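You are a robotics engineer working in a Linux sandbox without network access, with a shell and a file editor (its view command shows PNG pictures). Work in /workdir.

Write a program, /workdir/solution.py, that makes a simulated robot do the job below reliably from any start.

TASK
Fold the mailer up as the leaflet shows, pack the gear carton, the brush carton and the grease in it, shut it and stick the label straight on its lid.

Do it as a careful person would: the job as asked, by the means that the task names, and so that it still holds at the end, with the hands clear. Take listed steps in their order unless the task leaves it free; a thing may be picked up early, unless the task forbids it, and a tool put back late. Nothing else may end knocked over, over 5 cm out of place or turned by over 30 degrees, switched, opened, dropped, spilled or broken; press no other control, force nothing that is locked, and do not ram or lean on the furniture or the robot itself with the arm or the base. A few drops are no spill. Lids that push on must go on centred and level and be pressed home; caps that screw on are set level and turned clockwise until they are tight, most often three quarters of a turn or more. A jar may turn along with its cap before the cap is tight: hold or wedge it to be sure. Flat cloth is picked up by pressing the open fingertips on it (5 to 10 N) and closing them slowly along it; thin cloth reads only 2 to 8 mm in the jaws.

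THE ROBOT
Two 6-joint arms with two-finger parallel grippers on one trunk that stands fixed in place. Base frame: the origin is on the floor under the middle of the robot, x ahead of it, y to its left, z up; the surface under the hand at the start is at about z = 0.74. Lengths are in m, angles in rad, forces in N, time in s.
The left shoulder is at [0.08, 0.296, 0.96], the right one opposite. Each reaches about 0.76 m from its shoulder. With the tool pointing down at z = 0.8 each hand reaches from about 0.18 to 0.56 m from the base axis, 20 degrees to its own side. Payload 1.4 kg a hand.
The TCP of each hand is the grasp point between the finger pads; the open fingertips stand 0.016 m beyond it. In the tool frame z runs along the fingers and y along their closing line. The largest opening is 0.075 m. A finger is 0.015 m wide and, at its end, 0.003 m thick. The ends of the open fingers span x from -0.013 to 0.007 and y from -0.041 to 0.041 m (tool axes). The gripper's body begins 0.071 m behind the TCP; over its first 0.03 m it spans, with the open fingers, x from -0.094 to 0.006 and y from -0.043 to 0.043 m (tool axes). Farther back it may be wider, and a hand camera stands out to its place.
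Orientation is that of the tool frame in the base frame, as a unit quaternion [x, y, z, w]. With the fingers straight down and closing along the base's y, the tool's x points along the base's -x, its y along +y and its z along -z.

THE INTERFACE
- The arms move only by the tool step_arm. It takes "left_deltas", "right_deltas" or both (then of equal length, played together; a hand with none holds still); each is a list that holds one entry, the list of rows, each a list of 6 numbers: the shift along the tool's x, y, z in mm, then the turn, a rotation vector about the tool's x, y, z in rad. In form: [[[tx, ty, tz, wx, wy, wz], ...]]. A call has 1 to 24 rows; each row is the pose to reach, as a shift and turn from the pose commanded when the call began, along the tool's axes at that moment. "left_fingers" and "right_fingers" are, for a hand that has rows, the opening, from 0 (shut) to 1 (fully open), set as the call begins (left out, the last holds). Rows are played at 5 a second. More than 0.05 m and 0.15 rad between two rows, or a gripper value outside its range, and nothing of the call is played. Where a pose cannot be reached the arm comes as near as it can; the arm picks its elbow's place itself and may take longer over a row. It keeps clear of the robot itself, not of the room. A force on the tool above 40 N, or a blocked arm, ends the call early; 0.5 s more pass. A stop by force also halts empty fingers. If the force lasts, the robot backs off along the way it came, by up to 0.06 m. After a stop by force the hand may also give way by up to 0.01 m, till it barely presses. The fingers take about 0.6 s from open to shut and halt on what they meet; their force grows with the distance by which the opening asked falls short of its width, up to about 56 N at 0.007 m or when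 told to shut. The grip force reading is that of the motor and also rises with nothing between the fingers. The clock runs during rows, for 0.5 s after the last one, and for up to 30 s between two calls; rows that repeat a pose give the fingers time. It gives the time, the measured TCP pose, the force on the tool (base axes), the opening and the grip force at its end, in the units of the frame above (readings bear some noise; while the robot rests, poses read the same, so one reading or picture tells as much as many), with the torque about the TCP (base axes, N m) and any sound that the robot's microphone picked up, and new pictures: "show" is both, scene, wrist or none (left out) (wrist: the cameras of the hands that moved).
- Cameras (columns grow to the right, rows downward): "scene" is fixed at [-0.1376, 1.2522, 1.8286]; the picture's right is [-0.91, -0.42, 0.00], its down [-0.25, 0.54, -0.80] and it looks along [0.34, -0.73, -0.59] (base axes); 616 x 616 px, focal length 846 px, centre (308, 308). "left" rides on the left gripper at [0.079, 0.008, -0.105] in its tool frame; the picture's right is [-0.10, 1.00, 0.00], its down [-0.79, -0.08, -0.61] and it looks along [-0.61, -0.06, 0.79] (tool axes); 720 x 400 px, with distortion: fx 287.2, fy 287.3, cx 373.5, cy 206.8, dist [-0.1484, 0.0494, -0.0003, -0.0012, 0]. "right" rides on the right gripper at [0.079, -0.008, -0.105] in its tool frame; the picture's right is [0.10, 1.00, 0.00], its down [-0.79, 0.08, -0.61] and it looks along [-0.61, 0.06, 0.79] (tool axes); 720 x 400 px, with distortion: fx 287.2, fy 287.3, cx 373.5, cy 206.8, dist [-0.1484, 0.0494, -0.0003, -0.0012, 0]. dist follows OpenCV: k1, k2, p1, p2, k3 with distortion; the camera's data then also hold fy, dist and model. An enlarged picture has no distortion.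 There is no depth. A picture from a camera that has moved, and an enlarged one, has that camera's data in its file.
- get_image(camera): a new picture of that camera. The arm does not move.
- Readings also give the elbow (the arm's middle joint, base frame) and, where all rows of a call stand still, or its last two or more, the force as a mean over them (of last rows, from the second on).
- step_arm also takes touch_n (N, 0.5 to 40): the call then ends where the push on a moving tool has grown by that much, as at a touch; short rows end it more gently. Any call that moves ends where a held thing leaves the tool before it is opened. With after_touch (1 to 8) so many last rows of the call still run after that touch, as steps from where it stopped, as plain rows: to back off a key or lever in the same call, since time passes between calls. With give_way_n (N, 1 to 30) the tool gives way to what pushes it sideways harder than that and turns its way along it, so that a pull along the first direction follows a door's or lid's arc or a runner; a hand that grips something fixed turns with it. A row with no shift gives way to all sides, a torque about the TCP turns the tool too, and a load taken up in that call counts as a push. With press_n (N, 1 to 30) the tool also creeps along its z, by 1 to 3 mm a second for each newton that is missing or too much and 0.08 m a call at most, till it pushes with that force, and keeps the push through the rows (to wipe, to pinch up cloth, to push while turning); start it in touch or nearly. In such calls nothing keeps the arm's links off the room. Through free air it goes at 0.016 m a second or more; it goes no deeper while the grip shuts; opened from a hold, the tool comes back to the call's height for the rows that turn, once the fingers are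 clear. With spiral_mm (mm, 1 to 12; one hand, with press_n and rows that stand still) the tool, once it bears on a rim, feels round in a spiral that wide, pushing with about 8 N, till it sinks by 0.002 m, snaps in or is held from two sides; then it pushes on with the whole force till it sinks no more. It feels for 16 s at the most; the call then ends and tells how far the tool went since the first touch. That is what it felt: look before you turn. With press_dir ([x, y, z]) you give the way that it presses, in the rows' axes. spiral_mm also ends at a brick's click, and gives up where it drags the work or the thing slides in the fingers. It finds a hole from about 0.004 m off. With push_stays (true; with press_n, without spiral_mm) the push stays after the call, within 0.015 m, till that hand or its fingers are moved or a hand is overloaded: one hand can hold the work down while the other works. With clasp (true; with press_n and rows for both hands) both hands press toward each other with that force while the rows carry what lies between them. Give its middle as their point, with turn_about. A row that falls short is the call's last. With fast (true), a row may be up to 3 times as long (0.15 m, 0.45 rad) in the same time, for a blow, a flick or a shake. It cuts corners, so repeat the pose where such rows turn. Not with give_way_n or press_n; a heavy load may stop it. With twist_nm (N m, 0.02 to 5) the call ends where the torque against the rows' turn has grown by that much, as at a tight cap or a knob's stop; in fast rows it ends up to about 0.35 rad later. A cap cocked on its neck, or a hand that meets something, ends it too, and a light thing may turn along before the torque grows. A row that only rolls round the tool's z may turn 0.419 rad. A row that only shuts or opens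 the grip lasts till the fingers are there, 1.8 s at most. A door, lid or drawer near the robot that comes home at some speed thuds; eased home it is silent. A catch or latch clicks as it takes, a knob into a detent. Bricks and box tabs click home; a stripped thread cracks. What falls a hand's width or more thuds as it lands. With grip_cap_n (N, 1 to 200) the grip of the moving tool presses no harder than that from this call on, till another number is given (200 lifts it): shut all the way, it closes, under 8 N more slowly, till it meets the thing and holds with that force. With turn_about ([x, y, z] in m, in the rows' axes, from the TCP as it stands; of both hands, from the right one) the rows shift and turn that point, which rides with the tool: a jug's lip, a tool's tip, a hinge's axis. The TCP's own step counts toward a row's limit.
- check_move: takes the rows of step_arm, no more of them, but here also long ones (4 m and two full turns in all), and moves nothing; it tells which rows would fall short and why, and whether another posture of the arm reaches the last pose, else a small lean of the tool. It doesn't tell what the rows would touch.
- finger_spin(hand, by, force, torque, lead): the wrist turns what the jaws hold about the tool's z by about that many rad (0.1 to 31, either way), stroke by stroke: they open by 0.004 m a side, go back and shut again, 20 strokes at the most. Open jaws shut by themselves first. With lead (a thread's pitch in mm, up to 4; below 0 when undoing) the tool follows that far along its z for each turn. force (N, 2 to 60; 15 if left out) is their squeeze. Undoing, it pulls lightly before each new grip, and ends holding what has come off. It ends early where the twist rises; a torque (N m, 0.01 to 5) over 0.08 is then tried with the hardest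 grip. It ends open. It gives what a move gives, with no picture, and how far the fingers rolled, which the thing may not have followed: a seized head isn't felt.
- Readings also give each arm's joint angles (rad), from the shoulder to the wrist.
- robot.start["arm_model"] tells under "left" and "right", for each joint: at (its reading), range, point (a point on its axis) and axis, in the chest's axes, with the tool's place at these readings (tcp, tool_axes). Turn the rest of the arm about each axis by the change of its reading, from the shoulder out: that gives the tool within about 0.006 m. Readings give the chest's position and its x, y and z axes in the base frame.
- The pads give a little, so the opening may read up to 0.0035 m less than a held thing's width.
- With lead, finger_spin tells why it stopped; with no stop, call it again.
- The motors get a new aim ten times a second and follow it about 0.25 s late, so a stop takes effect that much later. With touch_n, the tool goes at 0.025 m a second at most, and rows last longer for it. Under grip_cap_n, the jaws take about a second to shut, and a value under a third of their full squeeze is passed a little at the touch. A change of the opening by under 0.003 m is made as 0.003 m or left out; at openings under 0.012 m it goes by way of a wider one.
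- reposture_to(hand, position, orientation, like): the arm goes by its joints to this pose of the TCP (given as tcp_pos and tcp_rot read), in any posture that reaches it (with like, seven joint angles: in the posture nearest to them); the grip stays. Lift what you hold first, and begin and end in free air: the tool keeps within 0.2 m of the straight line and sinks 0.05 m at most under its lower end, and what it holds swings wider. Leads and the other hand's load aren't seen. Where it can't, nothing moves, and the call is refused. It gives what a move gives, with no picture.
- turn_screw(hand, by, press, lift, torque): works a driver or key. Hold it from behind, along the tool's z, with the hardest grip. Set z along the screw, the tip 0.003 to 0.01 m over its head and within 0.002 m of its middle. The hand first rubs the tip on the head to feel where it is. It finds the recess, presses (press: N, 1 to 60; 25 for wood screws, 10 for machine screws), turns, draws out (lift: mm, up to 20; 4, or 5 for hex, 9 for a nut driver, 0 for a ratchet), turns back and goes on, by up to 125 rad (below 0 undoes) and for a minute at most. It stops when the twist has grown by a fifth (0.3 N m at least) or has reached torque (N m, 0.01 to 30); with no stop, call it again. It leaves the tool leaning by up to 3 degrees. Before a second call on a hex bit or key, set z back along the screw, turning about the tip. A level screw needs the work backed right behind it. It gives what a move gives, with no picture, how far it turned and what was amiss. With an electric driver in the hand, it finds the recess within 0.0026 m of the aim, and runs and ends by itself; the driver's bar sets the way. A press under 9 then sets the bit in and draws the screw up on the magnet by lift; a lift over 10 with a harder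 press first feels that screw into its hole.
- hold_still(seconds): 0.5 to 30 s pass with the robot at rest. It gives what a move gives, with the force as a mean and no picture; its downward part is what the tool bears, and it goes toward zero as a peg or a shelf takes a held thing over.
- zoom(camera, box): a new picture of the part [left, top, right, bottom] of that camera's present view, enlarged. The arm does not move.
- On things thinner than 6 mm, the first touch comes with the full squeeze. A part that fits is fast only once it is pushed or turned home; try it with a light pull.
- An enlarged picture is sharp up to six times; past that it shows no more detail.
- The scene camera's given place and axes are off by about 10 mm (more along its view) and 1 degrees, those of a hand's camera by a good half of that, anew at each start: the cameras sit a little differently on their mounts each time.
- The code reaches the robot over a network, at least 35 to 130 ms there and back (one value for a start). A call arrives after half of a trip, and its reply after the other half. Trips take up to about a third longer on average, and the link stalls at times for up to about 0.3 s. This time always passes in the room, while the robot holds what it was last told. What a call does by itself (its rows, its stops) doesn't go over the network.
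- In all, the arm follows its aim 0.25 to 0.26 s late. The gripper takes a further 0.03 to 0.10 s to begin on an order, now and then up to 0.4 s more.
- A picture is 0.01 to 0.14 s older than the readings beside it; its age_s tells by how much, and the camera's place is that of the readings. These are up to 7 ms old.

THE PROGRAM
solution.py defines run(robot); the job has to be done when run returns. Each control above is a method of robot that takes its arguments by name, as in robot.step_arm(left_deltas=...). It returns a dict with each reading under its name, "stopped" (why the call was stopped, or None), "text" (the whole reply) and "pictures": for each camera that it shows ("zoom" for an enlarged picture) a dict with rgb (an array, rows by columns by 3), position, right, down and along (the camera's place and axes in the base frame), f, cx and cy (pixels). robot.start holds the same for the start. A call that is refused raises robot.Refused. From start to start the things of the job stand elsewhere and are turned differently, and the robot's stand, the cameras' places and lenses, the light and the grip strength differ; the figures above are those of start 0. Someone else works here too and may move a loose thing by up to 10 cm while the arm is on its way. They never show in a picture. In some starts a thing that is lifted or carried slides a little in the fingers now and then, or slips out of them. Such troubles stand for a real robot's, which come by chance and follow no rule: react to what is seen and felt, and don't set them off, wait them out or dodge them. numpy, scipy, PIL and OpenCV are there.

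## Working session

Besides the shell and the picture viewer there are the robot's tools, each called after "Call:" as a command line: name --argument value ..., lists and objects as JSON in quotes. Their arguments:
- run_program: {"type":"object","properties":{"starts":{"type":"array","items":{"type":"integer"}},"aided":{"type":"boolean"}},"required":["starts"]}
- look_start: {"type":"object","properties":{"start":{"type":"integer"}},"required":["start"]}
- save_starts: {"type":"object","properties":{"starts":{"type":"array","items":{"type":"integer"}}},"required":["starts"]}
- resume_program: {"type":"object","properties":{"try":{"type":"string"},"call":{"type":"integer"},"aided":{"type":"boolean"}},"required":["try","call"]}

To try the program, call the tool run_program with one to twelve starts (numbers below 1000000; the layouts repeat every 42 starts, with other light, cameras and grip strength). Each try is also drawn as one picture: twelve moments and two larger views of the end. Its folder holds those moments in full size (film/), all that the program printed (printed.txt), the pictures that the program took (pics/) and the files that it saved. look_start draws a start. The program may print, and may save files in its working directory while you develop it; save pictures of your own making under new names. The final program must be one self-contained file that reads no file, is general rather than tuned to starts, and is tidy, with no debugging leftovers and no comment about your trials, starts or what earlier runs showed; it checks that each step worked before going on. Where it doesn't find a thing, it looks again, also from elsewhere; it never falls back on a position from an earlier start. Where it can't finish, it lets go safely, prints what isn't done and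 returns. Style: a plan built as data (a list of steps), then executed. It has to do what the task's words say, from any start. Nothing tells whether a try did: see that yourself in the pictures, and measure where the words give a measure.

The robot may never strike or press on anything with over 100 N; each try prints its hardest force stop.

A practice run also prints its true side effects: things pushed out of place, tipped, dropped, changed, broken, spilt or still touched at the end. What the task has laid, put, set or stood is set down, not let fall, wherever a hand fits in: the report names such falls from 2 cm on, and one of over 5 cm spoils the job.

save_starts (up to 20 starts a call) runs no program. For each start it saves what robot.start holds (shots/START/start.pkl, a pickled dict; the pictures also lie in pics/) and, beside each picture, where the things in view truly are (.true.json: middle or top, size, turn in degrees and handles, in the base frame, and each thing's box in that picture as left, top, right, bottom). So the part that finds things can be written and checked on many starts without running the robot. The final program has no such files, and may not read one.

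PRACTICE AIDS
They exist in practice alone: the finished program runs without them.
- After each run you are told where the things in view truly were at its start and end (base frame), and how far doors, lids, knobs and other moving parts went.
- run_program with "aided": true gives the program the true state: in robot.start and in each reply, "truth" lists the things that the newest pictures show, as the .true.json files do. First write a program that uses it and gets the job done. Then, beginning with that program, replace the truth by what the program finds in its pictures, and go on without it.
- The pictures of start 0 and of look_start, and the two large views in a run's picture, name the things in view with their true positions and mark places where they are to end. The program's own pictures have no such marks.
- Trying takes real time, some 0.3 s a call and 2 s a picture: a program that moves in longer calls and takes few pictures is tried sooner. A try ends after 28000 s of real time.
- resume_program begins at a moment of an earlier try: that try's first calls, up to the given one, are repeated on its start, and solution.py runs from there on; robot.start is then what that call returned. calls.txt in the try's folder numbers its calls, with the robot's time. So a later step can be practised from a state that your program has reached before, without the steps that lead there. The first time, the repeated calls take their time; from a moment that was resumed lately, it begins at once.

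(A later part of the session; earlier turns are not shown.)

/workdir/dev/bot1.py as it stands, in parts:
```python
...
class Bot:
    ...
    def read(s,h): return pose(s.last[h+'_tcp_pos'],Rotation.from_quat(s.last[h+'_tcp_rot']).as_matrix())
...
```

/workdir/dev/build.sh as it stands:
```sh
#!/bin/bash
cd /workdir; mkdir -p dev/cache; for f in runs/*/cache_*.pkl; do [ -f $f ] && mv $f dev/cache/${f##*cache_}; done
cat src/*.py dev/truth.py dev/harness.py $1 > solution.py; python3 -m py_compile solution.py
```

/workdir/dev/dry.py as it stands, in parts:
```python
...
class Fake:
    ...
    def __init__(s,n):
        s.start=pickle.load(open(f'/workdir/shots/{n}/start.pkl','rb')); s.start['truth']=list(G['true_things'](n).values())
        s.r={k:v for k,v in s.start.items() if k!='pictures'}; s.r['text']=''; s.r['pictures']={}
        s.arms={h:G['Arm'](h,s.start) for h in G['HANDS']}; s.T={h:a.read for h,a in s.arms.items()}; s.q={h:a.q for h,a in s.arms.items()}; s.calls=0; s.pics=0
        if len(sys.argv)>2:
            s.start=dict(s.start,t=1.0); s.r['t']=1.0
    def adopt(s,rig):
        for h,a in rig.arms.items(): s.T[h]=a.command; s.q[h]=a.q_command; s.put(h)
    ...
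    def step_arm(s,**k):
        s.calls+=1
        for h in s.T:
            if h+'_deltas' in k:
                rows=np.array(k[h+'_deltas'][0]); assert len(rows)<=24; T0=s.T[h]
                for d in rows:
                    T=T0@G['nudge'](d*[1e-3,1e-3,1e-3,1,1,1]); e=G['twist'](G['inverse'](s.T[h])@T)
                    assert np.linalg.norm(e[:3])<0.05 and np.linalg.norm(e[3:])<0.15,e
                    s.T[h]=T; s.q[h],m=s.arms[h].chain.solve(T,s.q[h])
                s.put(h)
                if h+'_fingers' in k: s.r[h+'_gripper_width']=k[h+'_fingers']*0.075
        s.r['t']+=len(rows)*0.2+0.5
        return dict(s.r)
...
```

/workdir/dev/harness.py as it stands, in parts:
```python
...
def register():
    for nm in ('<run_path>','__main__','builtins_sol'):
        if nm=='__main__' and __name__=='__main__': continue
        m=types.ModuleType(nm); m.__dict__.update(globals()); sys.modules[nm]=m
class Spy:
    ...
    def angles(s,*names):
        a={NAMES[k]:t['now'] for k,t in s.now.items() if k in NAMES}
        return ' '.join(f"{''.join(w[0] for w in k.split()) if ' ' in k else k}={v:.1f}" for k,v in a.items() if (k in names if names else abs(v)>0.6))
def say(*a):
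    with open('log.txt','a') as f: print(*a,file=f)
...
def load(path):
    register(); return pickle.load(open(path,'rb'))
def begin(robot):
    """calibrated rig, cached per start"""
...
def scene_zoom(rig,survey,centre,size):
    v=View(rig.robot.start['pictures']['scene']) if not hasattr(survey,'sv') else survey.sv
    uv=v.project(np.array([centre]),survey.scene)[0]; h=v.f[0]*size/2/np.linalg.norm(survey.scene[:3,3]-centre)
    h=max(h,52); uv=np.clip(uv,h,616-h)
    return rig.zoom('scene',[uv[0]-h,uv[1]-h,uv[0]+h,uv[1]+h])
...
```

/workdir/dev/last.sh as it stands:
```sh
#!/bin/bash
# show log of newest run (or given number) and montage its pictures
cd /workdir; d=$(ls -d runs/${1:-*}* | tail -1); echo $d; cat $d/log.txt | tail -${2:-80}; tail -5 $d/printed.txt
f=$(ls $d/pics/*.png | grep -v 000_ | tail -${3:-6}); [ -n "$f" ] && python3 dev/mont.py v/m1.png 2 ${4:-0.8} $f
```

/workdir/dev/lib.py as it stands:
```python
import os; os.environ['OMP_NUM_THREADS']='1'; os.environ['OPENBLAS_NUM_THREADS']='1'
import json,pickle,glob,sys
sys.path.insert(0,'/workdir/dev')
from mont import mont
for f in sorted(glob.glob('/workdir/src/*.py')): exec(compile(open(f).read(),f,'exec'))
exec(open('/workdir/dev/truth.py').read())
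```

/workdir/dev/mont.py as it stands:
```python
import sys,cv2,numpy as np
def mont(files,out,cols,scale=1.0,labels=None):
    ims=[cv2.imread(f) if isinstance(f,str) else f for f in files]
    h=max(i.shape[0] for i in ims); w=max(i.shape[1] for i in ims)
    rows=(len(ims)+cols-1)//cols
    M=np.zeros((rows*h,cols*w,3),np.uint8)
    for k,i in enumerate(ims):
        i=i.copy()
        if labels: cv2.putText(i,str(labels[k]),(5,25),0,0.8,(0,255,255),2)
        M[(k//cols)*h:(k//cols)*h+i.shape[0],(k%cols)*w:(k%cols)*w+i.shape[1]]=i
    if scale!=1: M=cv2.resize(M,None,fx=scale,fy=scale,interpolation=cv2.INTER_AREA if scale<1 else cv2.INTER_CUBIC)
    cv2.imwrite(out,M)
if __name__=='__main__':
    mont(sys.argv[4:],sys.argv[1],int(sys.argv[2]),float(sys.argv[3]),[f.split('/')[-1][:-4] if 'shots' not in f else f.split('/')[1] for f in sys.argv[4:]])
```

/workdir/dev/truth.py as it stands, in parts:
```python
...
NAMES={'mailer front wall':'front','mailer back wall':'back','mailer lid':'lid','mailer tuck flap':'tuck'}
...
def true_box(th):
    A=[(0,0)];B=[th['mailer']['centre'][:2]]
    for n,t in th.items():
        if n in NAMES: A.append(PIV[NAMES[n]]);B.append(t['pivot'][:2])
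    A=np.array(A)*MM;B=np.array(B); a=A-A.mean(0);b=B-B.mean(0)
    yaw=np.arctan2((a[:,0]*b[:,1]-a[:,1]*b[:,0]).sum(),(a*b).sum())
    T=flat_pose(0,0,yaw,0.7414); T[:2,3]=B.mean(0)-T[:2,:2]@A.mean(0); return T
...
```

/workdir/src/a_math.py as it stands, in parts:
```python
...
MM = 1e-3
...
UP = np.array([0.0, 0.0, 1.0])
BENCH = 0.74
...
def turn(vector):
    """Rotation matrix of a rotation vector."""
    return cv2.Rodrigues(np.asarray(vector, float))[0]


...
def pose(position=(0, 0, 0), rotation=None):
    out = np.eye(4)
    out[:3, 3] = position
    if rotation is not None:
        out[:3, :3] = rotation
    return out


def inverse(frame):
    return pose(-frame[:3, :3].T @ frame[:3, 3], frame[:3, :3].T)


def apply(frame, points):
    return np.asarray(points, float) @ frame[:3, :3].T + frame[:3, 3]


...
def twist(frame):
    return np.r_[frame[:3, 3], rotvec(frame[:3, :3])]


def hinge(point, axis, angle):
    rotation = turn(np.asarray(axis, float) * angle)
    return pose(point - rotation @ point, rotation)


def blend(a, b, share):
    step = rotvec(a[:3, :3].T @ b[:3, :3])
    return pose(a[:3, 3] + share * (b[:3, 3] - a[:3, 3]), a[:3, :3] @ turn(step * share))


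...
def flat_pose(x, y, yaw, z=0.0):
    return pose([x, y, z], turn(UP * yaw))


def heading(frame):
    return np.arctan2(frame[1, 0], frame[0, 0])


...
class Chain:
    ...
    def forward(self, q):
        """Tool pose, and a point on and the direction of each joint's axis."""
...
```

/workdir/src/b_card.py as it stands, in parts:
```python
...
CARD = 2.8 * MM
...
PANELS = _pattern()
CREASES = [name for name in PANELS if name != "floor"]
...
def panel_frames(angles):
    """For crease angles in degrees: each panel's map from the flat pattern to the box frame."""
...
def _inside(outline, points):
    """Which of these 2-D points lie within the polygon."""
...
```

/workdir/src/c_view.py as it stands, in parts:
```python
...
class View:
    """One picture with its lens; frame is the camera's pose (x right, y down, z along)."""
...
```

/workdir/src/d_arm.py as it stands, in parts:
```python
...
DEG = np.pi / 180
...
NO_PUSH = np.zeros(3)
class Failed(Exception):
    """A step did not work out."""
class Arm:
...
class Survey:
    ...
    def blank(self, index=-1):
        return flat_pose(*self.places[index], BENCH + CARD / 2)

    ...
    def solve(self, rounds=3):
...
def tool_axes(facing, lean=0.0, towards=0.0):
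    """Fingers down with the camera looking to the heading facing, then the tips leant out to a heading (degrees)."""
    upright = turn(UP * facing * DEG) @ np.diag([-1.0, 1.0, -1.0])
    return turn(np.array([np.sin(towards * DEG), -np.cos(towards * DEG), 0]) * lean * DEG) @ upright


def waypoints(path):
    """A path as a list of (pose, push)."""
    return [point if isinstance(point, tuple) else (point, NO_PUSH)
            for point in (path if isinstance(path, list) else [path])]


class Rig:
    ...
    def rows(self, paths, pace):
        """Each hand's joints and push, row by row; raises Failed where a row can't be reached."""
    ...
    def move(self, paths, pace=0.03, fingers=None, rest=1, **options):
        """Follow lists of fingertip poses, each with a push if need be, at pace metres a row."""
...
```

Call:
run_program --starts '[25]' --aided true

```text
start 25: the program crashed; ended at 24 s after 14 calls; force stops 0; side effects: sp box is still touched; picture: runs/024_start25/film.png
truly, at the start (base frame, m): mailer middle [0.378, 0.029, 0.741], turned -98.0 degrees; gear carton middle [0.332, 0.429, 0.75], turned 99.0 degrees; mailer inside top [0.382, 0.028, 0.743], turned -98.0 degrees; brush carton middle [0.478, 0.304, 0.749], turned 145.0 degrees; grease middle [0.57, 0.261, 0.75], turned 3.0 degrees; label middle [0.486, -0.283, 0.815], turned -114.0 degrees; label feeder middle [0.525, -0.3, 0.777], turned -114.0 degrees; mailer right inner wall middle [0.351, -0.156, 0.741], turned to 0.0 degrees (shut 90.0, open 0.0); mailer right wall top middle [0.356, -0.124, 0.741], turned to 0.0 degrees (shut 90.0, open 0.0); mailer right outer wall middle [0.361, -0.092, 0.741], turned to -0.0 degrees (shut 90.0, open 0.0);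 mailer right front ear middle [0.278, -0.072, 0.741], turned to -0.0 degrees (shut 90.0, open 0.0); mailer right back ear middle [0.445, -0.097, 0.741], turned to 0.0 degrees (shut 90.0, open 0.0); mailer left inner wall middle [0.405, 0.214, 0.741], turned to 0.0 degrees (shut 90.0, open 0.0); mailer right lid wing middle [0.532, -0.098, 0.741], turned to 0.0 degrees (shut 90.0, open 0.0)
truly, at the end (base frame, m): mailer middle [0.373, 0.009, 0.758], turned -98.0 degrees; gear carton middle [0.332, 0.429, 0.75], turned 99.0 degrees; mailer inside top [0.377, 0.009, 0.759], turned -98.0 degrees; brush carton middle [0.478, 0.304, 0.749], turned 145.0 degrees; grease middle [0.57, 0.261, 0.75], turned 3.0 degrees; label middle [0.486, -0.283, 0.815], turned -114.0 degrees; mailer left outer wall middle [0.391, 0.131, 0.758], turned to 0.5 degrees (shut 90.0, open 0.0); mailer left wall top middle [0.396, 0.163, 0.759], turned to 0.0 degrees (shut 90.0, open 0.0); mailer left back ear middle [0.473, 0.111, 0.758], turned to 0.5 degrees (shut 90.0, open 0.0); mailer left front ear middle [0.307, 0.135, 0.759], turned to 0.5 degrees (shut 90.0, open 0.0); mailer left inner wall middle [0.4, 0.194, 0.759], turned to 0.0 degrees (shut 90.0, open 0.0); mailer front wall middle [0.289, 0.022, 0.758], turned to 0.2 degrees (shut 90.0, open 0.0); mailer back wall middle [0.458, -0.003, 0.757], turned to -0.1 degrees (shut 90.0, open 0.0); mailer left lid wing middle [0.557, 0.087, 0.757], turned to 0.5 degrees (shut 90.0, open 0.0); mailer lid middle [0.541, -0.015, 0.757], turned to 0.1 degrees (shut 90.0, open 0.0); mailer right outer wall middle [0.356, -0.112, 0.757], turned to 0.0 degrees (shut 90.0, open 0.0)
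truly, parts that move: mailer right inner wall turns from 90 (shut) to 0 (open) degrees: 0 at the start, 0 to 0 on the way, 0 at the end; mailer right wall top turns from 90 (shut) to 0 (open) degrees: 0 at the start, 0 to 0 on the way, 0 at the end; mailer right outer wall turns from 90 (shut) to 0 (open) degrees: -0 at the start, -0 to -0 on the way, 0 at the end; mailer right front ear turns from 90 (shut) to 0 (open) degrees: -0 at the start, -0 to -0 on the way, -0 at the end; mailer right back ear turns from 90 (shut) to 0 (open) degrees: 0 at the start, 0 to 0 on the way, 0 at the end; mailer left inner wall turns from 90 (shut) to 0 (open) degrees: 0 at the start, 0 to 0 on the way, 0 at the end; mailer right lid wing turns from 90 (shut) to 0 (open) degrees: 0 at the start, 0 to 0 on the way, 0 at the end; mailer left front ear turns from 90 (shut) to 0 (open) degrees: -0 at the start, -0 to 0.5 on the way, 0.5 at the end
Traceback (most recent call last):
  File "solution.py", line 857, in run
    say({k:(t['centre'],t.get('tilt')) for k,t in spy.now.items() if 'mailer' in k})
            ~^^^^^^^^^^
KeyError: 'centre'
```

```bash
cd /workdir; dev/last.sh
```

```text
runs/024_start25
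on [-90.1  -1.8   2.9] w 55.1 F [ 0.3  0.3 -3.1]  | box [ 4.5 -1.2 -0.3]
slide [-88.9  -2.2   2.7] w 54.8 F [ 2.9  0.4 -4.5]  | box [ 4.5 -1.2 -0.3]
slide [-81.9  -3.7   3. ] w 55.1 F [ 2.7  0.5 -3.5]  | box [ 4.5 -1.3 -0.3]
in [-82.7  -2.8   1.7] w 54.8 F [ 0.7  0.7 -7.4]  | box [ 4.5 -1.3 -0.3]
shut [-85.2   0.4   0.2] w 34.0 F [ 1.   0.2 -6.4]  | box [ 4.4 -1.1 -0.2]
free [-84.6   0.5   0.7] w 34.0 F [ 1.   0.3 -0.6]  | box [ 4.9 -0.6  0.1]
drag [-66.7   0.2   0.6] w 34.0 F [ 1.3  0.1 -0.6]  | box [22.8 -0.8  0.1]
turn [-64.7  -1.5   0.7] w 34.0 F [ 0.5  0.2 -0.7]  | box [19.4 26.5 19.7]
turn [-65.9   0.3   0.5] w 34.0 F [ 0.9  0.1 -0.5]  | box [24.9 -1.7 -0.1]
lift [-65.5  -1.4  17.5] w 34.0 F [0.5 0.  0.5]  | box [24.5 -3.5 -0.4]
  File "solution.py", line 857, in run
    say({k:(t['centre'],t.get('tilt')) for k,t in spy.now.items() if 'mailer' in k})
            ~^^^^^^^^^^
KeyError: 'centre'
```

View /workdir/v/m1.png

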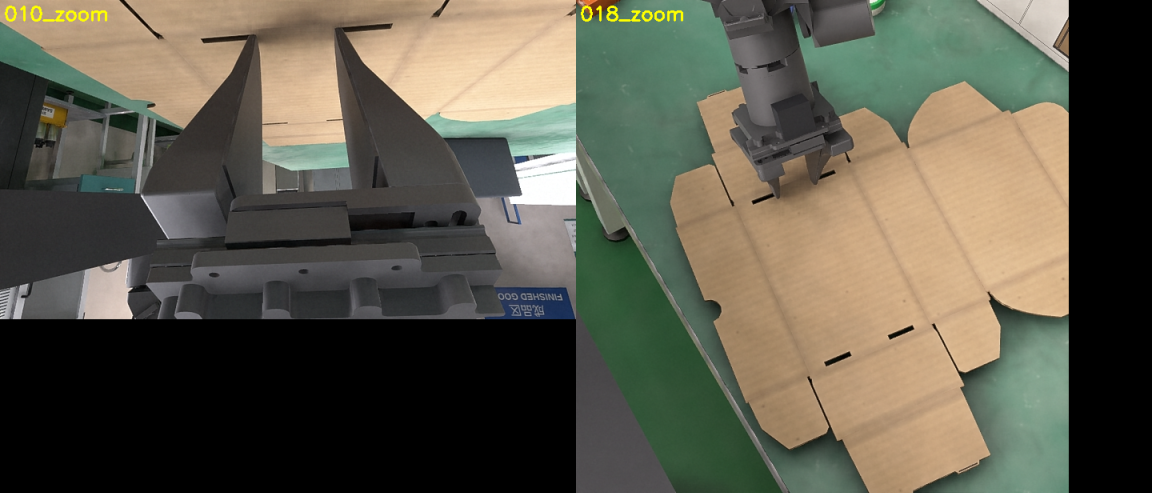

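```bash
cd /workdir; head -20 runs/024_start25/calls.txt | cut -c1-150
cat > src/f_hand.py <<'E'


# ---------------------------------------------------------------- hand poses at the box
# Places are in mm in the box frame, z above the bench. Side 1 is as written, side -1 its mirror image.

CREASE_MOMENT = 0.8
WORKER = {1: "right", -1: "left"}
HOLDER = {1: "left", -1: "right"}
SECTIONS = np.array([(0, -5, 6, 2.5), (30, -36, 8, 6), (48, -52, 8, 14), (66, -95, 8, 24), (87, -95, 8, 24)])


def finger_points(width=0.0):
    """Points on both fingers in the fingertip frame."""
    points = []
    for up in np.r_[0:30:1.5, 30:88:4]:
        x0, x1, thick = (np.interp(up, SECTIONS[:, 0], SECTIONS[:, k]) for k in (1, 2, 3))
        points += [(x, s * (width / MM / 2 + y), -up) for x in np.linspace(x0, x1, 4) for y in (0, thick) for s in (1, -1)]
    return np.array(points) * MM


def hand_axes(side, facing, pitch=0.0, roll=0.0):
    """Tool axes in the box frame. Facing 0 looks to the back, 90 to the left; pitch leans the fingertips
    the way the hand faces, roll to the left of that."""
    upright = turn(UP * (90 + side * facing) * DEG) @ np.diag([-1.0, 1.0, -1.0])
    return upright @ turn([-side * roll * DEG, 0, 0]) @ turn([0, -pitch * DEG, 0])


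def hand_at(side, x, y, z, axes, point=(0, 0)):
    """Fingertip pose in the box frame that puts this point of the fingertips at the place."""
    place = np.array([side * x, y, z]) * MM - UP * CARD / 2
    return pose(place, hand_axes(side, *axes)) @ pose([-point[0] * MM, -side * point[1] * MM, 0])


def behind(panel, angles, side, x, y, axes, gap=0.0):
    """Fingertip pose in the box frame at which the shut fingers touch a panel's outer face near the place (x, y)
    of the flat pattern, and the push with which they fold it."""
    frame = panel_frames(angles)[panel]
    tip = pose(apply(frame, [side * x * MM, y * MM, 0]), hand_axes(side, *axes))
    points = apply(inverse(frame) @ tip, SHUT_FINGERS)
    over = points[_inside(PANELS[panel][3], points[:, :2] / MM), 2]
    tip[:3, 3] -= frame[:3, 2] * (over.max() + CARD / 2 + gap * MM)
    return tip, frame[:3, 2]


SHUT_FINGERS = finger_points()
E
cat > dev/job.py <<'E'

class Job:
    def __init__(s,robot):
        s.spy,s.rig,s.survey=begin(robot); s.box=s.survey.blank(); s.angles={n:0.0 for n in CREASES}
        s.gauge=s.box@inverse(true_box(s.spy.truth)); s.grip=None; s.held={}
    def tbox(s):
        th=s.spy.now
        if 'mailer' not in th: return None
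        keep={n:t for n,t in th.items() if n=='mailer' or NAMES.get(n) in('front','back','left outer','right outer')}
        if len(keep)<3: 
            T=flat_pose(*th['mailer']['centre'][:2],th['mailer']['yaw']*DEG,0.7414)
        else: T=true_box(keep)
        T=s.gauge@T; T[2,3]=BENCH+CARD/2; return T
    def look(s,*a):
        s.rig.look('scene')
        T=s.tbox()
        if T is not None: s.box=T
        for n,t in s.spy.now.items():
            if n in NAMES: s.angles[NAMES[n]]=t['now']
    def rep(s,tag,*hands):
        out=[tag]
        for h in hands:
            a=s.rig.arms[h]; out+=[h[0].upper(),(apply(inverse(s.box),a.tip[:3,3])*1e3+[0,0,1.4]).round(1),'miss',(s.box[:3,:3].T@(a.aim-a.tip)[:3,3]*1e3).round(1),'F',(s.box[:3,:3].T@a.force).round(1),'w',round(a.width*1e3,1)]
        T=s.tbox()
        if T is not None:
            D=inverse(s.box)@T; m=s.spy.now['mailer']; out+=['| box',np.r_[D[:2,3]*1e3,heading(D)/DEG].round(1),m['centre'][2],m.get('tilt')]
        say(*out,s.spy.angles())
    def shot(s,size=0.4,z=0.05): scene_zoom(s.rig,s.survey,apply(s.box,[0,0,z]),size)
    def ck(s,tag):
        r=s.rig.robot; rp=s.rig.reply; s.rig.robot=None; s.rig.reply=None; n=s.spy.n; s.n=n; s.view0=s.__dict__.get('view0') 
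        register(); pickle.dump(s,open(f'ck_{tag}.pkl','wb')); s.rig.robot=r; s.rig.reply=rp; say(f'## ck {tag} call {n} t {s.spy.t}')
def start(robot,ck=None):
    if getattr(robot,'fake',0)==2 or robot.start['t']>0:
        job=load(ck); job.spy=Spy(robot,job.n); job.rig.robot=job.spy; job.rig.reply=robot.start
        if getattr(robot,'fake',0): robot.adopt(job.rig)
        return job
    job=Job(robot); job.survey.sv=View(robot.start['pictures']['scene']); return job
E
cat > src/g_fold.py <<'E'


# ---------------------------------------------------------------- folding

BRIDGE = (-90, 32, 0)
CORNER = (6, 0)


def to_world(job, path):
    """A path of poses, or poses with pushes, from the box frame to the base frame."""
    return [(job.box @ tip, job.box[:3, :3] @ push) for tip, push in waypoints(path)]


def go(job, paths, pace=0.03, fingers=None, **options):
    return job.rig.move({name: to_world(job, path) for name, path in paths.items()}, pace, fingers, **options)


def raised(tip, rise):
    return pose(tip[:3, 3] + UP * rise * MM, tip[:3, :3])


def press(newtons):
    return np.array([0.0, 0.0, -newtons])


def grip_bridge(job, name, side, x):
    """Pinch the card between two slots, with the fingertips' corners in the slots."""
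    arm = job.rig.arms[name]
    down = hand_at(side, x + 0.8, 0, 2, BRIDGE, CORNER)
    go(job, {name: [raised(down, 70), raised(down, 8)]}, fingers={name: 0.055})
    offset = np.zeros(3)
    for _ in range(3):
        aim = pose(offset) @ down
        go(job, {name: [raised(aim, 6), aim, (aim, press(6))]}, 0.005)
        miss = (down - inverse(job.box) @ arm.tip)[:3, 3] * [1, 1, 0]
        job.rep('bridge', name)
        if abs(miss[0]) < 1.5 * MM:
            break
        offset += miss
    go(job, {name: (aim, press(6))}, fingers={name: 0.0}, grip_cap_n=35, rest=8)
    job.rep('pinched', name)
    if not 0.031 < arm.width < 0.037:
        raise Failed("the fingers missed the slots")
    job.grip = hand_at(side, x + 0.8, 0, 0.5, BRIDGE, CORNER)
    go(job, {name: job.grip})


def tilted(y, angle):
    """The box tilted about a line on the bench that runs across it."""
    return hinge(np.array([0, y * MM, -CARD / 2]), [1, 0, 0], angle * DEG)


def arc(job, crease, panel, side, spot, axes, angles, force, extra=NO_PUSH):
    """Path that folds a crease through these angles by pushing on a panel."""
    path = []
    for angle in angles:
        tip, normal = behind(panel, {**job.angles, crease: angle}, side, *spot, axes)
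        path.append((tip, force * normal + np.asarray(extra) * [side, 1, 1]))
    return path


def steps(first, last, size=8):
    return np.linspace(first, last, int(abs(last - first) / size) + 2)
E
cat > dev/e1.py <<'E'

def run(robot):
    job=start(robot); rig=job.rig; s=-1; A,B=HOLDER[s],WORKER[s]; side=WORKER[s]
    grip_bridge(job,A,s,86)
    W=flat_pose(0.39,0.02,-90*DEG,BENCH+CARD/2)
    rig.move({A:[raised(job.box@job.grip,6),raised(W@job.grip,6),W@job.grip]},0.01); job.box=W; job.rep('moved',A); job.ck('moved')
    # back wall (i)
    ax=(0,15,42); spot=(115,175); wing=side+' wing'
    T=tilted(-114,8)
    first,_=behind(wing,job.angles,s,*spot,ax,gap=3); first=T@first; out=pose([s*0.03,0,0.01])@first
    go(job,{A:T@job.grip},0.005); go(job,{B:[raised(out,90),out]},fingers={B:0}); go(job,{B:first},0.01); job.rep('dived',A,B); job.shot()
    path=arc(job,'back',wing,s,spot,ax,[20],1.0,(-0.7,0,0))
    go(job,{A:[job.grip,(job.grip,press(12))],B:path},0.005); job.rep('level',A,B)
    for a,b in((20,50),(50,88)):
        go(job,{B:arc(job,'back',wing,s,spot,ax,steps(a,b),1.2,(-0.5,0,0))},0.012); job.rep(f'back {b}',A,B)
    job.shot()
    path=[p for p,_ in arc(job,'back',wing,s,spot,ax,steps(80,30),0)]
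    go(job,{B:path+[pose([s*0.04,0,0.03])@path[-1]]},0.02); job.rep('back off',A,B)
    job.angles['back']=job.spy.now.get('mailer back wall',{'now':42})['now']; job.ck('back1')
    # front wall (i)
    ax=(90,20,-30); spot=(65,-104)
    T=tilted(56.5,-14)
    first,_=behind('front',job.angles,s,*spot,ax,gap=4); first=T@first; out=pose([0,-0.02,0])@first
    go(job,{B:[hand_at(s,200,0,150,(45,20,0)),raised(out,80)]}); go(job,{A:T@job.grip},0.005); go(job,{B:out}); go(job,{B:first},0.01); job.rep('dived',A,B); job.shot()
    path=arc(job,'front','front',s,spot,ax,[35],2.5,(0,1.5,0))
    go(job,{A:[job.grip,(job.grip,press(15))],B:path},0.004); job.rep('level',A,B)
    for a,b in((35,60),(60,90)):
        go(job,{B:arc(job,'front','front',s,spot,ax,steps(a,b),2.5)},0.006); job.rep(f'front {b}',A,B)
    job.shot()
    path=[p for p,_ in arc(job,'front','front',s,spot,ax,steps(80,35),0)]
    go(job,{B:path+[pose([0,-0.015,0.06])@path[-1]]},0.02); job.rep('front off',A,B); job.ck('front1')
E
sed -i 's#cat src/\*.py dev/truth.py dev/harness.py#cat src/*.py dev/truth.py dev/harness.py dev/job.py#' dev/build.sh
python3 - <<'E'
s=open('/workdir/dev/dry.py').read()
s=s.replace("s.r[h+'_gripper_width']=k[h+'_fingers']*0.075","s.r[h+'_gripper_width']=k[h+'_fingers']*0.075 if 'grip_cap_n' not in k else {35:0.034}.get(k['grip_cap_n'],0.002)")
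s=s.replace("s.start=dict(s.start,t=1.0); s.r['t']=1.0","s.fake=2")
open('/workdir/dev/dry.py','w').write(s)
E
dev/build.sh dev/e1.py && python3 dev/dry.py 25; cut -c1-150 /tmp/dry/log.txt
```

```text
1 2.0 s step_arm
2 6.2 s step_arm
3 7.8 s step_arm
4 8.8 s step_arm
5 9.9 s step_arm
6 11.3 s step_arm
7 15.1 s step_arm
8 15.2 s zoom
9 16.6 s step_arm
10 18.2 s step_arm
11 20.4 s step_arm
12 22.6 s step_arm
13 24.2 s step_arm
14 24.3 s zoom
dry ok: calls 22 pics 4 t 54
bridge R [-67.8 -14.2 -27.8] miss [-24.   14.2  32.9] F [0.3 0.2 0.9] w 55.0 | box [ 0.2 -0.3  0.2] 0.741 0 
bridge R [-91.3   0.4 -30.9] miss [-24.6  13.8  36.1] F [0.2 0.1 0.8] w 55.0 | box [ 0.2 -0.3  0.2] 0.741 0 
pinched R [-91.3   0.4 -30.9] miss [-24.6  13.8  36.1] F [0.2 0.1 0.8] w 34.0 | box [ 0.2 -0.3  0.2] 0.741 0 
moved R [-90.5  -0.8   0.9] miss [-1.3  0.8  2.8] F [0.3 0.  0.7] w 34.0 | box [-13.  -10.1  -7.7] 0.741 0 
## ck moved call 7 t 16.900000000000002
dived R [-92.2  -1.7  20.7] miss [ 0.3  0.1 -1.2] F [-0.1 -0.1 -0.2] w 34.0 L [-114.5  174.5    8.7] miss [-0.5  1.6  3.2] F [-0.6 -0.3  0.8] w 0.0 | 
level R [-49.3 -28.  -51.9] miss [-42.5  27.9  55.6] F [0.1 0.2 0.1] w 34.0 L [-109.6  178.4   15.8] miss [-5.4  0.9 -5.3] F [ 0.   0.1 -0.2] w 0.0 | 
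back 50 R [-49.3 -28.  -51.9] miss [-42.5  27.9  55.6] F [0.1 0.2 0.1] w 34.0 L [-108.5  151.    76.3] miss [-6.5  6.2 -4.8] F [-0.1  0.1 -0.1] w 0.0 
back 88 R [-49.3 -28.  -51.9] miss [-42.5  27.9  55.6] F [0.1 0.2 0.1] w 34.0 L [-111.2   69.6  118.8] miss [-3.8  8.7  0.4] F [-0.1 -0.1  0.2] w 0.0 
back off R [-49.3 -28.  -51.9] miss [-42.5  27.9  55.6] F [0.1 0.2 0.1] w 34.0 L [-155.6  177.4   64.5] miss [ 0.6 -1.3 -3.3] F [ 0.5  0.2 -0.7] w 0.0
## ck back1 call 16 t 35.0
dived R [-91.4   2.8  16.2] miss [-0.5 -0.2  1. ] F [0.1 0.1 0. ] w 34.0 L [ -64.8 -111.2  -10.3] miss [-0.2 -0.1  0.8] F [-0.4 -0.4  1.6] w 0.0 | box
level R [-38.8 -35.4 -61.9] miss [-53.1  35.4  65.6] F [-0.1 -0.2 -0.1] w 34.0 L [-54.7 -80.5  39. ] miss [-10.3 -20.8 -18.7] F [ 0.7  1.2 -2. ] w 0.0
front 60 R [-38.8 -35.4 -61.9] miss [-53.1  35.4  65.6] F [-0.1 -0.2 -0.1] w 34.0 L [-56.5 -68.5  54.5] miss [ -8.5 -16.4 -14.6] F [ 0.1  0.5 -0.6] w 
front 90 R [-38.8 -35.4 -61.9] miss [-53.1  35.4  65.6] F [-0.1 -0.2 -0.1] w 34.0 L [-61.5 -47.3  58. ] miss [ -3.5 -13.8  -9.1] F [-0.5 -1.   1.6] w 
front off R [-38.8 -35.4 -61.9] miss [-53.1  35.4  65.6] F [-0.1 -0.2 -0.1] w 34.0 L [ -63.9 -115.6   82.3] miss [-1.1 -0.7 -2. ] F [ 0.7  1.2 -2.1] w
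## ck front1 call 26 t 53.8
```

```bash
cd /workdir; python3 - <<'E'
s=open('src/f_hand.py').read()
a=s.index('def behind'); b=s.index('SHUT_FINGERS = ')
s=s[:a]+'''def behind(frame, panel, side, spot, edge, axes):
    """Fingertip pose at which the shut fingers touch a panel's outer face. The tips aim at a spot of the flat
    pattern, or nearer to the edge beyond it where the edge would else meet the fingers high up."""
    for x, y in np.linspace(spot, edge, 30):
        tip = pose(apply(frame, [side * x * MM, y * MM, 0]), hand_axes(side, *axes))
        points = apply(inverse(frame) @ tip, SHUT_FINGERS)
        depth = np.where(_inside(PANELS[panel][3], points[:, :2] / MM), points[:, 2], -1.0)
        if SHUT_FINGERS[depth.argmax(), 2] > -17 * MM:
            break
    tip[:3, 3] -= frame[:3, 2] * (depth.max() + CARD / 2)
    return tip


'''+s[b:]
open('src/f_hand.py','w').write(s)
s=open('src/g_fold.py').read()
a=s.index('def arc'); b=s.index('def steps')
s=s[:a]+'''def arc(job, crease, side, contact, angles, force=0.0, extra=NO_PUSH, box=np.eye(4)):
    """Path that folds a crease through these angles by pushing on a panel."""
    path = []
    for angle in angles:
        frame = box @ panel_frames({**job.angles, crease: angle})[contact[0]]
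        path.append((behind(frame, contact[0], side, *contact[1:]), force * frame[:3, 2] + np.multiply(extra, [side, 1, 1])))
    return path


'''+s[b:]
open('src/g_fold.py','w').write(s)
E
cat > dev/e1.py <<'E'

def run(robot):
    job=start(robot); rig=job.rig; s=-1; A,B=HOLDER[s],WORKER[s]; side=WORKER[s]
    grip_bridge(job,A,s,86)
    W=flat_pose(0.39,0.02,-90*DEG,BENCH+CARD/2)
    rig.move({A:[raised(job.box@job.grip,6),raised(W@job.grip,6),W@job.grip]},0.01); job.box=W; job.rep('moved',A); job.ck('moved')
    # back wall (i)
    c=(side+' wing',(112,175),(130,175),(0,15,42))
    T=tilted(-114,8)
    first=pose([s*0.002,0,-0.002])@arc(job,'back',s,c,[0],box=T)[0][0]; out=pose([s*0.03,0,0.01])@first
    go(job,{A:T@job.grip},0.005); go(job,{B:[raised(out,90),out]},fingers={B:0}); go(job,{B:first},0.01); job.rep('dived',A,B); job.shot()
    path=arc(job,'back',s,c,[20],1.0,(-0.7,0,0))
    go(job,{A:[job.grip,(job.grip,press(12))],B:path},0.005); job.rep('level',A,B)
    for a,b in((20,50),(50,88)):
        go(job,{B:arc(job,'back',s,c,steps(a,b),1.2,(-0.5,0,0))},0.012); job.rep(f'back {b}',A,B)
    job.shot()
    path=[p for p,_ in arc(job,'back',s,c,steps(80,30))]
    go(job,{B:path+[pose([s*0.04,0,0.03])@path[-1]]},0.02); job.rep('back off',A,B)
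    job.angles['back']=job.spy.now.get('mailer back wall',{'now':42})['now']; job.ck('back1')
    # front wall (i)
    c=('front',(65,-100),(65,-113),(90,20,-30))
    T=tilted(56.5,-12)
    first=pose([0,-0.003,0])@arc(job,'front',s,c,[0],box=T)[0][0]; out=pose([0,-0.015,0])@first
    go(job,{B:[hand_at(s,200,0,150,(45,20,0)),raised(out,80)]}); go(job,{A:T@job.grip},0.005); go(job,{B:out}); go(job,{B:first},0.01); job.rep('dived',A,B); job.shot()
    path=arc(job,'front',s,c,[35],2.5,(0,1.5,0))
    go(job,{A:[job.grip,(job.grip,press(15))],B:path},0.004); job.rep('level',A,B)
    for a,b in((35,60),(60,90)):
        go(job,{B:arc(job,'front',s,c,steps(a,b),2.5)},0.006); job.rep(f'front {b}',A,B)
    job.shot()
    path=[p for p,_ in arc(job,'front',s,c,steps(80,35))]
    go(job,{B:path+[pose([0,-0.015,0.06])@path[-1]]},0.02); job.rep('front off',A,B); job.ck('front1')
E
dev/build.sh dev/e1.py && python3 dev/dry.py 25; grep -o '^[a-z 0-9]*\|L \[[^]]*\]' /tmp/dry/log.txt | paste -s
```

```text
dry ok: calls 22 pics 4 t 53
bridge 	bridge 	pinched 	moved 	dived 	L [-125.3  172.7   20.3]	level 	L [-117.4  173.    31.8]	back 50 	L [-118.2  141.    84.1]	back 88 	L [-120.    64.9  119. ]	back off 	L [-164.4  169.6   77.7]	dived 	L [ -64.  -109.6   21.4]	level 	L [-53.4 -79.5  36.4]	front 60 	L [-56.5 -66.8  50.8]	front 90 	L [-61.4 -47.2  54. ]	front off 	L [ -63.9 -115.3   81.2]
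```

Call:
run_program --starts '[25]' --aided true

```text
start 25: the program crashed; ended at 45 s after 19 calls; force stops 0; side effects: sp box is still touched; picture: runs/025_start25/film.png
truly, at the start (base frame, m): mailer middle [0.378, 0.029, 0.741], turned -98.0 degrees; gear carton middle [0.332, 0.429, 0.75], turned 99.0 degrees; mailer inside top [0.382, 0.028, 0.743], turned -98.0 degrees; brush carton middle [0.478, 0.304, 0.749], turned 145.0 degrees; grease middle [0.57, 0.261, 0.75], turned 3.0 degrees; label middle [0.486, -0.283, 0.815], turned -114.0 degrees; label feeder middle [0.525, -0.3, 0.777], turned -114.0 degrees; mailer right inner wall middle [0.351, -0.156, 0.741], turned to 0.0 degrees (shut 90.0, open 0.0); mailer right wall top middle [0.356, -0.124, 0.741], turned to 0.0 degrees (shut 90.0, open 0.0); mailer right outer wall middle [0.361, -0.092, 0.741], turned to -0.0 degrees (shut 90.0, open 0.0); mailer right front ear middle [0.278, -0.072, 0.741], turned to -0.0 degrees (shut 90.0, open 0.0); mailer right back ear middle [0.445, -0.097, 0.741], turned to 0.0 degrees (shut 90.0, open 0.0); mailer left inner wall middle [0.405, 0.214, 0.741], turned to 0.0 degrees (shut 90.0, open 0.0); mailer right lid wing middle [0.532, -0.098, 0.741], turned to 0.0 degrees (shut 90.0, open 0.0)
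truly, at the end (base frame, m): mailer middle [0.392, 0.014, 0.756], turned -90.0 degrees; gear carton middle [0.332, 0.429, 0.75], turned 99.0 degrees; mailer inside top [0.396, 0.014, 0.756], turned -90.0 degrees; brush carton middle [0.478, 0.304, 0.749], turned 145.0 degrees; grease middle [0.57, 0.261, 0.75], turned 3.0 degrees; label middle [0.486, -0.283, 0.815], turned -114.0 degrees; mailer left outer wall middle [0.392, 0.136, 0.756], turned to 0.5 degrees (shut 90.0, open 0.0); mailer left front ear middle [0.31, 0.129, 0.772], turned to 0.2 degrees (shut 90.0, open 0.0); mailer left wall top middle [0.392, 0.169, 0.756], turned to -0.0 degrees (shut 90.0, open 0.0); mailer left back ear middle [0.475, 0.128, 0.743], turned to 0.4 degrees (shut 90.0, open 0.0); mailer front wall middle [0.309, 0.014, 0.772], turned to 1.3 degrees (shut 90.0, open 0.0); mailer left inner wall middle [0.392, 0.2, 0.756], turned to -0.0 degrees (shut 90.0, open 0.0); mailer back wall middle [0.477, 0.014, 0.743], turned to 7.7 degrees (shut 90.0, open 0.0); mailer left lid wing middle [0.561, 0.117, 0.742], turned to 2.1 degrees (shut 90.0, open 0.0); mailer lid middle [0.56, 0.014, 0.741], turned to 3.3 degrees (shut 90.0, open 0.0); mailer right front ear middle [0.309, -0.101, 0.772], turned to 0.1 degrees (shut 90.0, open 0.0)
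truly, parts that move: mailer right inner wall turns from 90 (shut) to 0 (open) degrees: 0 at the start, 0 to 0 on the way, 0 at the end; mailer right wall top turns from 90 (shut) to 0 (open) degrees: 0 at the start, 0 to 0 on the way, 0 at the end; mailer right outer wall turns from 90 (shut) to 0 (open) degrees: -0 at the start, -0 to -0 on the way, -0 at the end; mailer right front ear turns from 90 (shut) to 0 (open) degrees: -0 at the start, -0 to 0.1 on the way, 0.1 at the end; mailer right back ear turns from 90 (shut) to 0 (open) degrees: 0 at the start, 0 to 0 on the way, 0 at the end; mailer left inner wall turns from 90 (shut) to 0 (open) degrees: 0 at the start, 0 to 0 on the way, -0 at the end; mailer right lid wing turns from 90 (shut) to 0 (open) degrees: 0 at the start, 0 to 0 on the way, 0 at the end; mailer left front ear turns from 90 (shut) to 0 (open) degrees: -0 at the start, -0 to 0.2 on the way, 0.2 at the end
Traceback (most recent call last):
  File "solution.py", line 1007, in run
    go(job,{B:[hand_at(s,200,0,150,(45,20,0)),raised(out,80)]}); go(job,{A:T@job.grip},0.005); go(job,{B:out}); go(job,{B:first},0.01); job.rep('dived',A,B); job.shot()
                                                                                               ~~^^^^^^^^^^^^^
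  File "solution.py", line 807, in go
    return job.rig.move({name: to_world(job, path) for name, path in paths.items()}, pace, fingers, **options)
           ~~~~~~~~~~~~^^^^^^^^^^^^^^^^^^^^^^^^^^^^^^^^^^^^^^^^^^^^^^^^^^^^^^^^^^^^^^^^^^^^^^^^^^^^^^^^^^^^^^^
  File "solution.py", line 618, in move
    raise Failed(reply["stopped"] or "a hand fell short of its path")
<run_path>.Failed: a hand fell short of its path
```

```bash
cd /workdir; dev/last.sh
```

```text
runs/025_start25
bridge R [-90.   -2.3   5.2] miss [-1.8  2.3 -0. ] F [-0.  -0.1 -5.9] w 55.1 | box [ 0. -0. -0.] 0.741 0 
bridge R [-92.    1.6   4.1] miss [-1.7  0.7  1.1] F [ 0.3 -0.2 -5.4] w 55.1 | box [ 0. -0. -0.] 0.741 0 
pinched R [-92.    1.5   3.1] miss [-1.8  0.8  2.1] F [ 0.4 -0.2 -5.2] w 34.0 | box [-0.   0.6  0.2] 0.741 0 
moved R [-90.8  -0.5   2.6] miss [-1.1  0.5  1.1] F [-0.4  0.3 -0.4] w 34.0 | box [ 1.6 -0.3  0.3] 0.742 0 
## ck moved call 7 t 18.3
dived R [-90.2  -3.6  16.3] miss [-1.6  2.   3.2] F [0.3 0.1 0.7] w 34.0 L [-126.3  174.1   25.8] miss [ 0.5  0.1 -2.3] F [ 0.5  0.3 -0.6] w 0.0 | box [ 2.9 -2.1  0.3] 0.755 8 front=1.4
level R [-87.9   0.6   3.7] miss [-4.  -0.7 -0.1] F [ -0.5  -0.2 -12.4] w 34.0 L [-125.8  173.8   23.4] miss [2.  0.1 1.8] F [ 0.5 -1.   1.5] w 0.0 | box [ 3.2 -1.5 -0.1] 0.742 0 lw=10.2 back=7.3 front=1.3 lid=3.6
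back 50 R [-87.9   0.7   3.6] miss [-4.  -0.7  0. ] F [ -0.5  -0.3 -12.3] w 34.0 L [-120.9  142.2   80. ] miss [-2.9  4.7  0.3] F [-0.1 -0.5  0.9] w 0.0 | box [ 3.2 -1.5 -0.1] 0.741 0 lw=2.1 front=1.3
back 88 R [-87.9   0.7   3.6] miss [-4.  -0.7  0. ] F [ -0.5  -0.3 -12.3] w 34.0 L [-121.5   66.4  117.6] miss [-2.3  7.2  1.8] F [0.3 0.1 0.1] w 0.0 | box [ 3.3 -1.5 -0.1] 0.741 0 front=1.3 lw=2.1
back off R [-87.9   0.7   3.6] miss [-4.  -0.7  0. ] F [ -0.5  -0.3 -12.3] w 34.0 L [-164.8  167.4   73.7] miss [1.  1.1 0.9] F [ 0.2  0.3 -0.2] w 0.0 | box [ 3.3 -1.5 -0.1] 0.741 0 lw=2.1 front=1.3
## ck back1 call 16 t 37.7
   >> 19 left hand out of reach, approached as far as the arm can: row 3 (row 3: the arm would meet the robot's body; short by 0.014 m and 0.0 rad)
    return job.rig.move({name: to_world(job, path) for name, path in paths.items()}, pace, fingers, **options)
           ~~~~~~~~~~~~^^^^^^^^^^^^^^^^^^^^^^^^^^^^^^^^^^^^^^^^^^^^^^^^^^^^^^^^^^^^^^^^^^^^^^^^^^^^^^^^^^^^^^^
  File "solution.py", line 618, in move
    raise Failed(reply["stopped"] or "a hand fell short of its path")
<run_path>.Failed: a hand fell short of its path
```

View /workdir/v/m1.png

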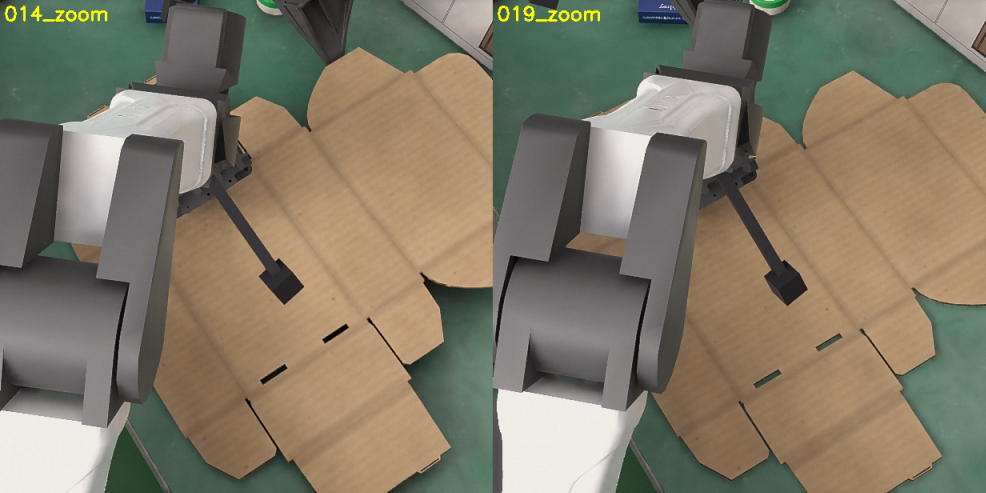

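```bash
cd /workdir; cat > dev/e2.py <<'E'

def run(robot):
    job=start(robot); rig=job.rig; rnd=np.random.default_rng(1); data=[]
    def probe(name,poses,kind):
        arm=rig.arms[name]; q=arm.q_command; rows=[]; cur=arm.command; qs=[]
        for T in poses:
            for k in np.linspace(0,1,8)[1:]:
                q,m=arm.chain.solve(blend(cur,T,k),q)
                if m<0.03: return False
            cur=T; qs.append(q); rows.append((twist(inverse(arm.command)@T)/[MM,MM,MM,1,1,1]).tolist())
        try: r=robot.check_move(**{name+'_deltas':[rows]})
        except robot.Refused as e: r={'text':'REF '+str(e)}
        data.append((kind,name,poses,qs,{h:a.q_command for h,a in rig.arms.items()},r['text'])); return True
    n=0
    while n<110:
        name='left'; R=tool_axes(rnd.uniform(-130,70),rnd.uniform(0,55),rnd.uniform(-110,90)); y=rnd.uniform(-0.12,0.38); z=rnd.uniform(0.765,0.93)
        n+=probe(name,[pose([x,y,z],R) for x in np.linspace(0.44,0.2,13)],'body')
    for hold in (hand_at(1,86,0,40,(-90,32,0)),hand_at(1,-40,-56,70,(-90,30,0)),hand_at(1,0,0,60,(0,10,-20)),hand_at(1,0,0,60,(-60,0,0))):
        go(job,{'left':[raised(hold,40),hold]},fingers={'left':0.03}); n=0; c=rig.arms['left'].command[:3,3]; tries=0
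        while n<50 and tries<3000:
            tries+=1
            R=tool_axes(rnd.uniform(-20,120),rnd.uniform(0,45),rnd.uniform(-30,170)); a=rnd.uniform(-150,-50)*DEG; d=np.array([np.cos(a),np.sin(a),0]); z=rnd.uniform(-0.03,0.07); e=rnd.uniform(-0.05,0.05,3)*[1,0,0]
            n+=probe('right',[pose(c+e+d*r+UP*z,R) for r in np.linspace(0.26,0.0,14)],'arm')
    pickle.dump(data,open('coll.pkl','wb'))
    for d in data[:3]+data[-2:]: say(d[-1][:600])
E
dev/build.sh dev/e2.py
```

```text
(no output)
```

Call:
run_program --starts '[25]' --aided true

```text
start 25: the program ran to its end; ended at 71 s after 315 calls; force stops 0; side effects: none; picture: runs/026_start25/film.png
truly, at the start (base frame, m): mailer middle [0.378, 0.029, 0.741], turned -98.0 degrees; gear carton middle [0.332, 0.429, 0.75], turned 99.0 degrees; mailer inside top [0.382, 0.028, 0.743], turned -98.0 degrees; brush carton middle [0.478, 0.304, 0.749], turned 145.0 degrees; grease middle [0.57, 0.261, 0.75], turned 3.0 degrees; label middle [0.486, -0.283, 0.815], turned -114.0 degrees; label feeder middle [0.525, -0.3, 0.777], turned -114.0 degrees; mailer right inner wall middle [0.351, -0.156, 0.741], turned to 0.0 degrees (shut 90.0, open 0.0); mailer right wall top middle [0.356, -0.124, 0.741], turned to 0.0 degrees (shut 90.0, open 0.0); mailer right outer wall middle [0.361, -0.092, 0.741], turned to -0.0 degrees (shut 90.0, open 0.0); mailer right front ear middle [0.278, -0.072, 0.741], turned to -0.0 degrees (shut 90.0, open 0.0); mailer right back ear middle [0.445, -0.097, 0.741], turned to 0.0 degrees (shut 90.0, open 0.0); mailer left inner wall middle [0.405, 0.214, 0.741], turned to 0.0 degrees (shut 90.0, open 0.0); mailer right lid wing middle [0.532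, -0.098, 0.741], turned to 0.0 degrees (shut 90.0, open 0.0)
truly, at the end (base frame, m): mailer middle [0.378, 0.029, 0.741], turned -98.0 degrees; gear carton middle [0.332, 0.429, 0.75], turned 99.0 degrees; mailer inside top [0.382, 0.028, 0.743], turned -98.0 degrees; brush carton middle [0.478, 0.304, 0.749], turned 145.0 degrees; grease middle [0.57, 0.261, 0.75], turned 3.0 degrees; label middle [0.486, -0.283, 0.815], turned -114.0 degrees; mailer front wall middle [0.294, 0.041, 0.741], turned to 0.0 degrees (shut 90.0, open 0.0); mailer back wall middle [0.463, 0.017, 0.741], turned to -0.0 degrees (shut 90.0, open 0.0); mailer left outer wall middle [0.396, 0.15, 0.741], turned to -0.0 degrees (shut 90.0, open 0.0); mailer right outer wall middle [0.361, -0.092, 0.741], turned to -0.0 degrees (shut 90.0, open 0.0); mailer left front ear middle [0.312, 0.155, 0.741], turned to -0.0 degrees (shut 90.0, open 0.0); mailer left back ear middle [0.478, 0.13, 0.741], turned to 0.0 degrees (shut 90.0, open 0.0); mailer right front ear middle [0.278, -0.072, 0.741], turned to -0.0 degrees (shut 90.0, open 0.0); mailer right back ear middle [0.445, -0.097, 0.741], turned to 0.0 degrees (shut 90.0, open 0.0); mailer left wall top middle [0.401, 0.182, 0.741], turned to 0.0 degrees (shut 90.0, open 0.0); mailer right wall top middle [0.356, -0.124, 0.741], turned to 0.0 degrees (shut 90.0, open 0.0)
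truly, parts that move: mailer right inner wall turns from 90 (shut) to 0 (open) degrees: 0 at the start, 0 to 0 on the way, 0 at the end; mailer right wall top turns from 90 (shut) to 0 (open) degrees: 0 at the start, 0 to 0 on the way, 0 at the end; mailer right outer wall turns from 90 (shut) to 0 (open) degrees: -0 at the start, -0 to -0 on the way, -0 at the end; mailer right front ear turns from 90 (shut) to 0 (open) degrees: -0 at the start, -0 to -0 on the way, -0 at the end; mailer right back ear turns from 90 (shut) to 0 (open) degrees: 0 at the start, 0 to 0 on the way, 0 at the end; mailer left inner wall turns from 90 (shut) to 0 (open) degrees: 0 at the start, 0 to 0 on the way, 0 at the end; mailer right lid wing turns from 90 (shut) to 0 (open) degrees: 0 at the start, 0 to 0 on the way, 0 at the end; mailer left front ear turns from 90 (shut) to 0 (open) degrees: -0 at the start, -0 to -0 on the way, -0 at the end
```

```bash
cd /workdir; dev/last.sh | cut -c1-700; python3 - <<'E'
exec(open('/workdir/dev/lib.py').read())
st=pickle.load(open('shots/25/start.pkl','rb')); a=Arm('left',st); T,p,ax=a.chain.forward(np.array([0,0.5,1.2,1.0,1.57,0])); print(T[:3],p,ax,a.chain.low,a.chain.high,sep='\n')
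E
```

```text
runs/026_start25
every row is in reach
left hand would fall short: row 12, 13 (row 12: the arm would meet the robot's body; short by 0.018 m and 0.0 rad; no clear posture reaches the last pose from here; it does with the tool turned by [0.471, 0.209, 0.105] rad about the base axes)
left hand would fall short: row 13 (row 13: the arm would meet the robot's body; short by 0.012 m and 0.0 rad; no clear posture reaches the last pose from here; it does with the tool turned by [-0.017, 0.262, -0.017] rad about the base axes)
right hand would fall short: row 6, 7, 8, 9, 10, 11, 12, 13, 14 (row 6: the arm would meet the other arm; short by 0.009 m and 0.0 rad; no clear posture reaches the last pose from here; it does with the tool turned by [0.035, -0.524, -0.052] rad about the base axes)
right hand would fall short: row 6, 7, 8, 9, 10, 11, 12, 13, 14 (row 6: the arm would meet the other arm; short by 0.015 m and 0.0 rad; no clear posture reaches the last pose from here)
[[-0.9   0.    0.43  0.52]
 [ 0.    1.   -0.    0.3 ]
 [-0.43 -0.   -0.9   0.98]]
[[0.06 0.3  0.92]
 [0.08 0.3  0.96]
 [0.21 0.3  1.19]
 [0.46 0.3  1.22]
 [0.52 0.3  1.17]
 [0.5  0.3  1.12]]
[[ 0.    0.   -1.  ]
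 [ 0.    1.    0.  ]
 [ 0.    1.   -0.  ]
 [ 0.    1.    0.  ]
 [ 0.9  -0.    0.43]
 [-0.43  0.    0.9 ]]
[-2.58 -1.54  0.03 -1.54  0.03 -2.06]
[3.02 2.06 3.05 1.54 3.11 2.06]
```

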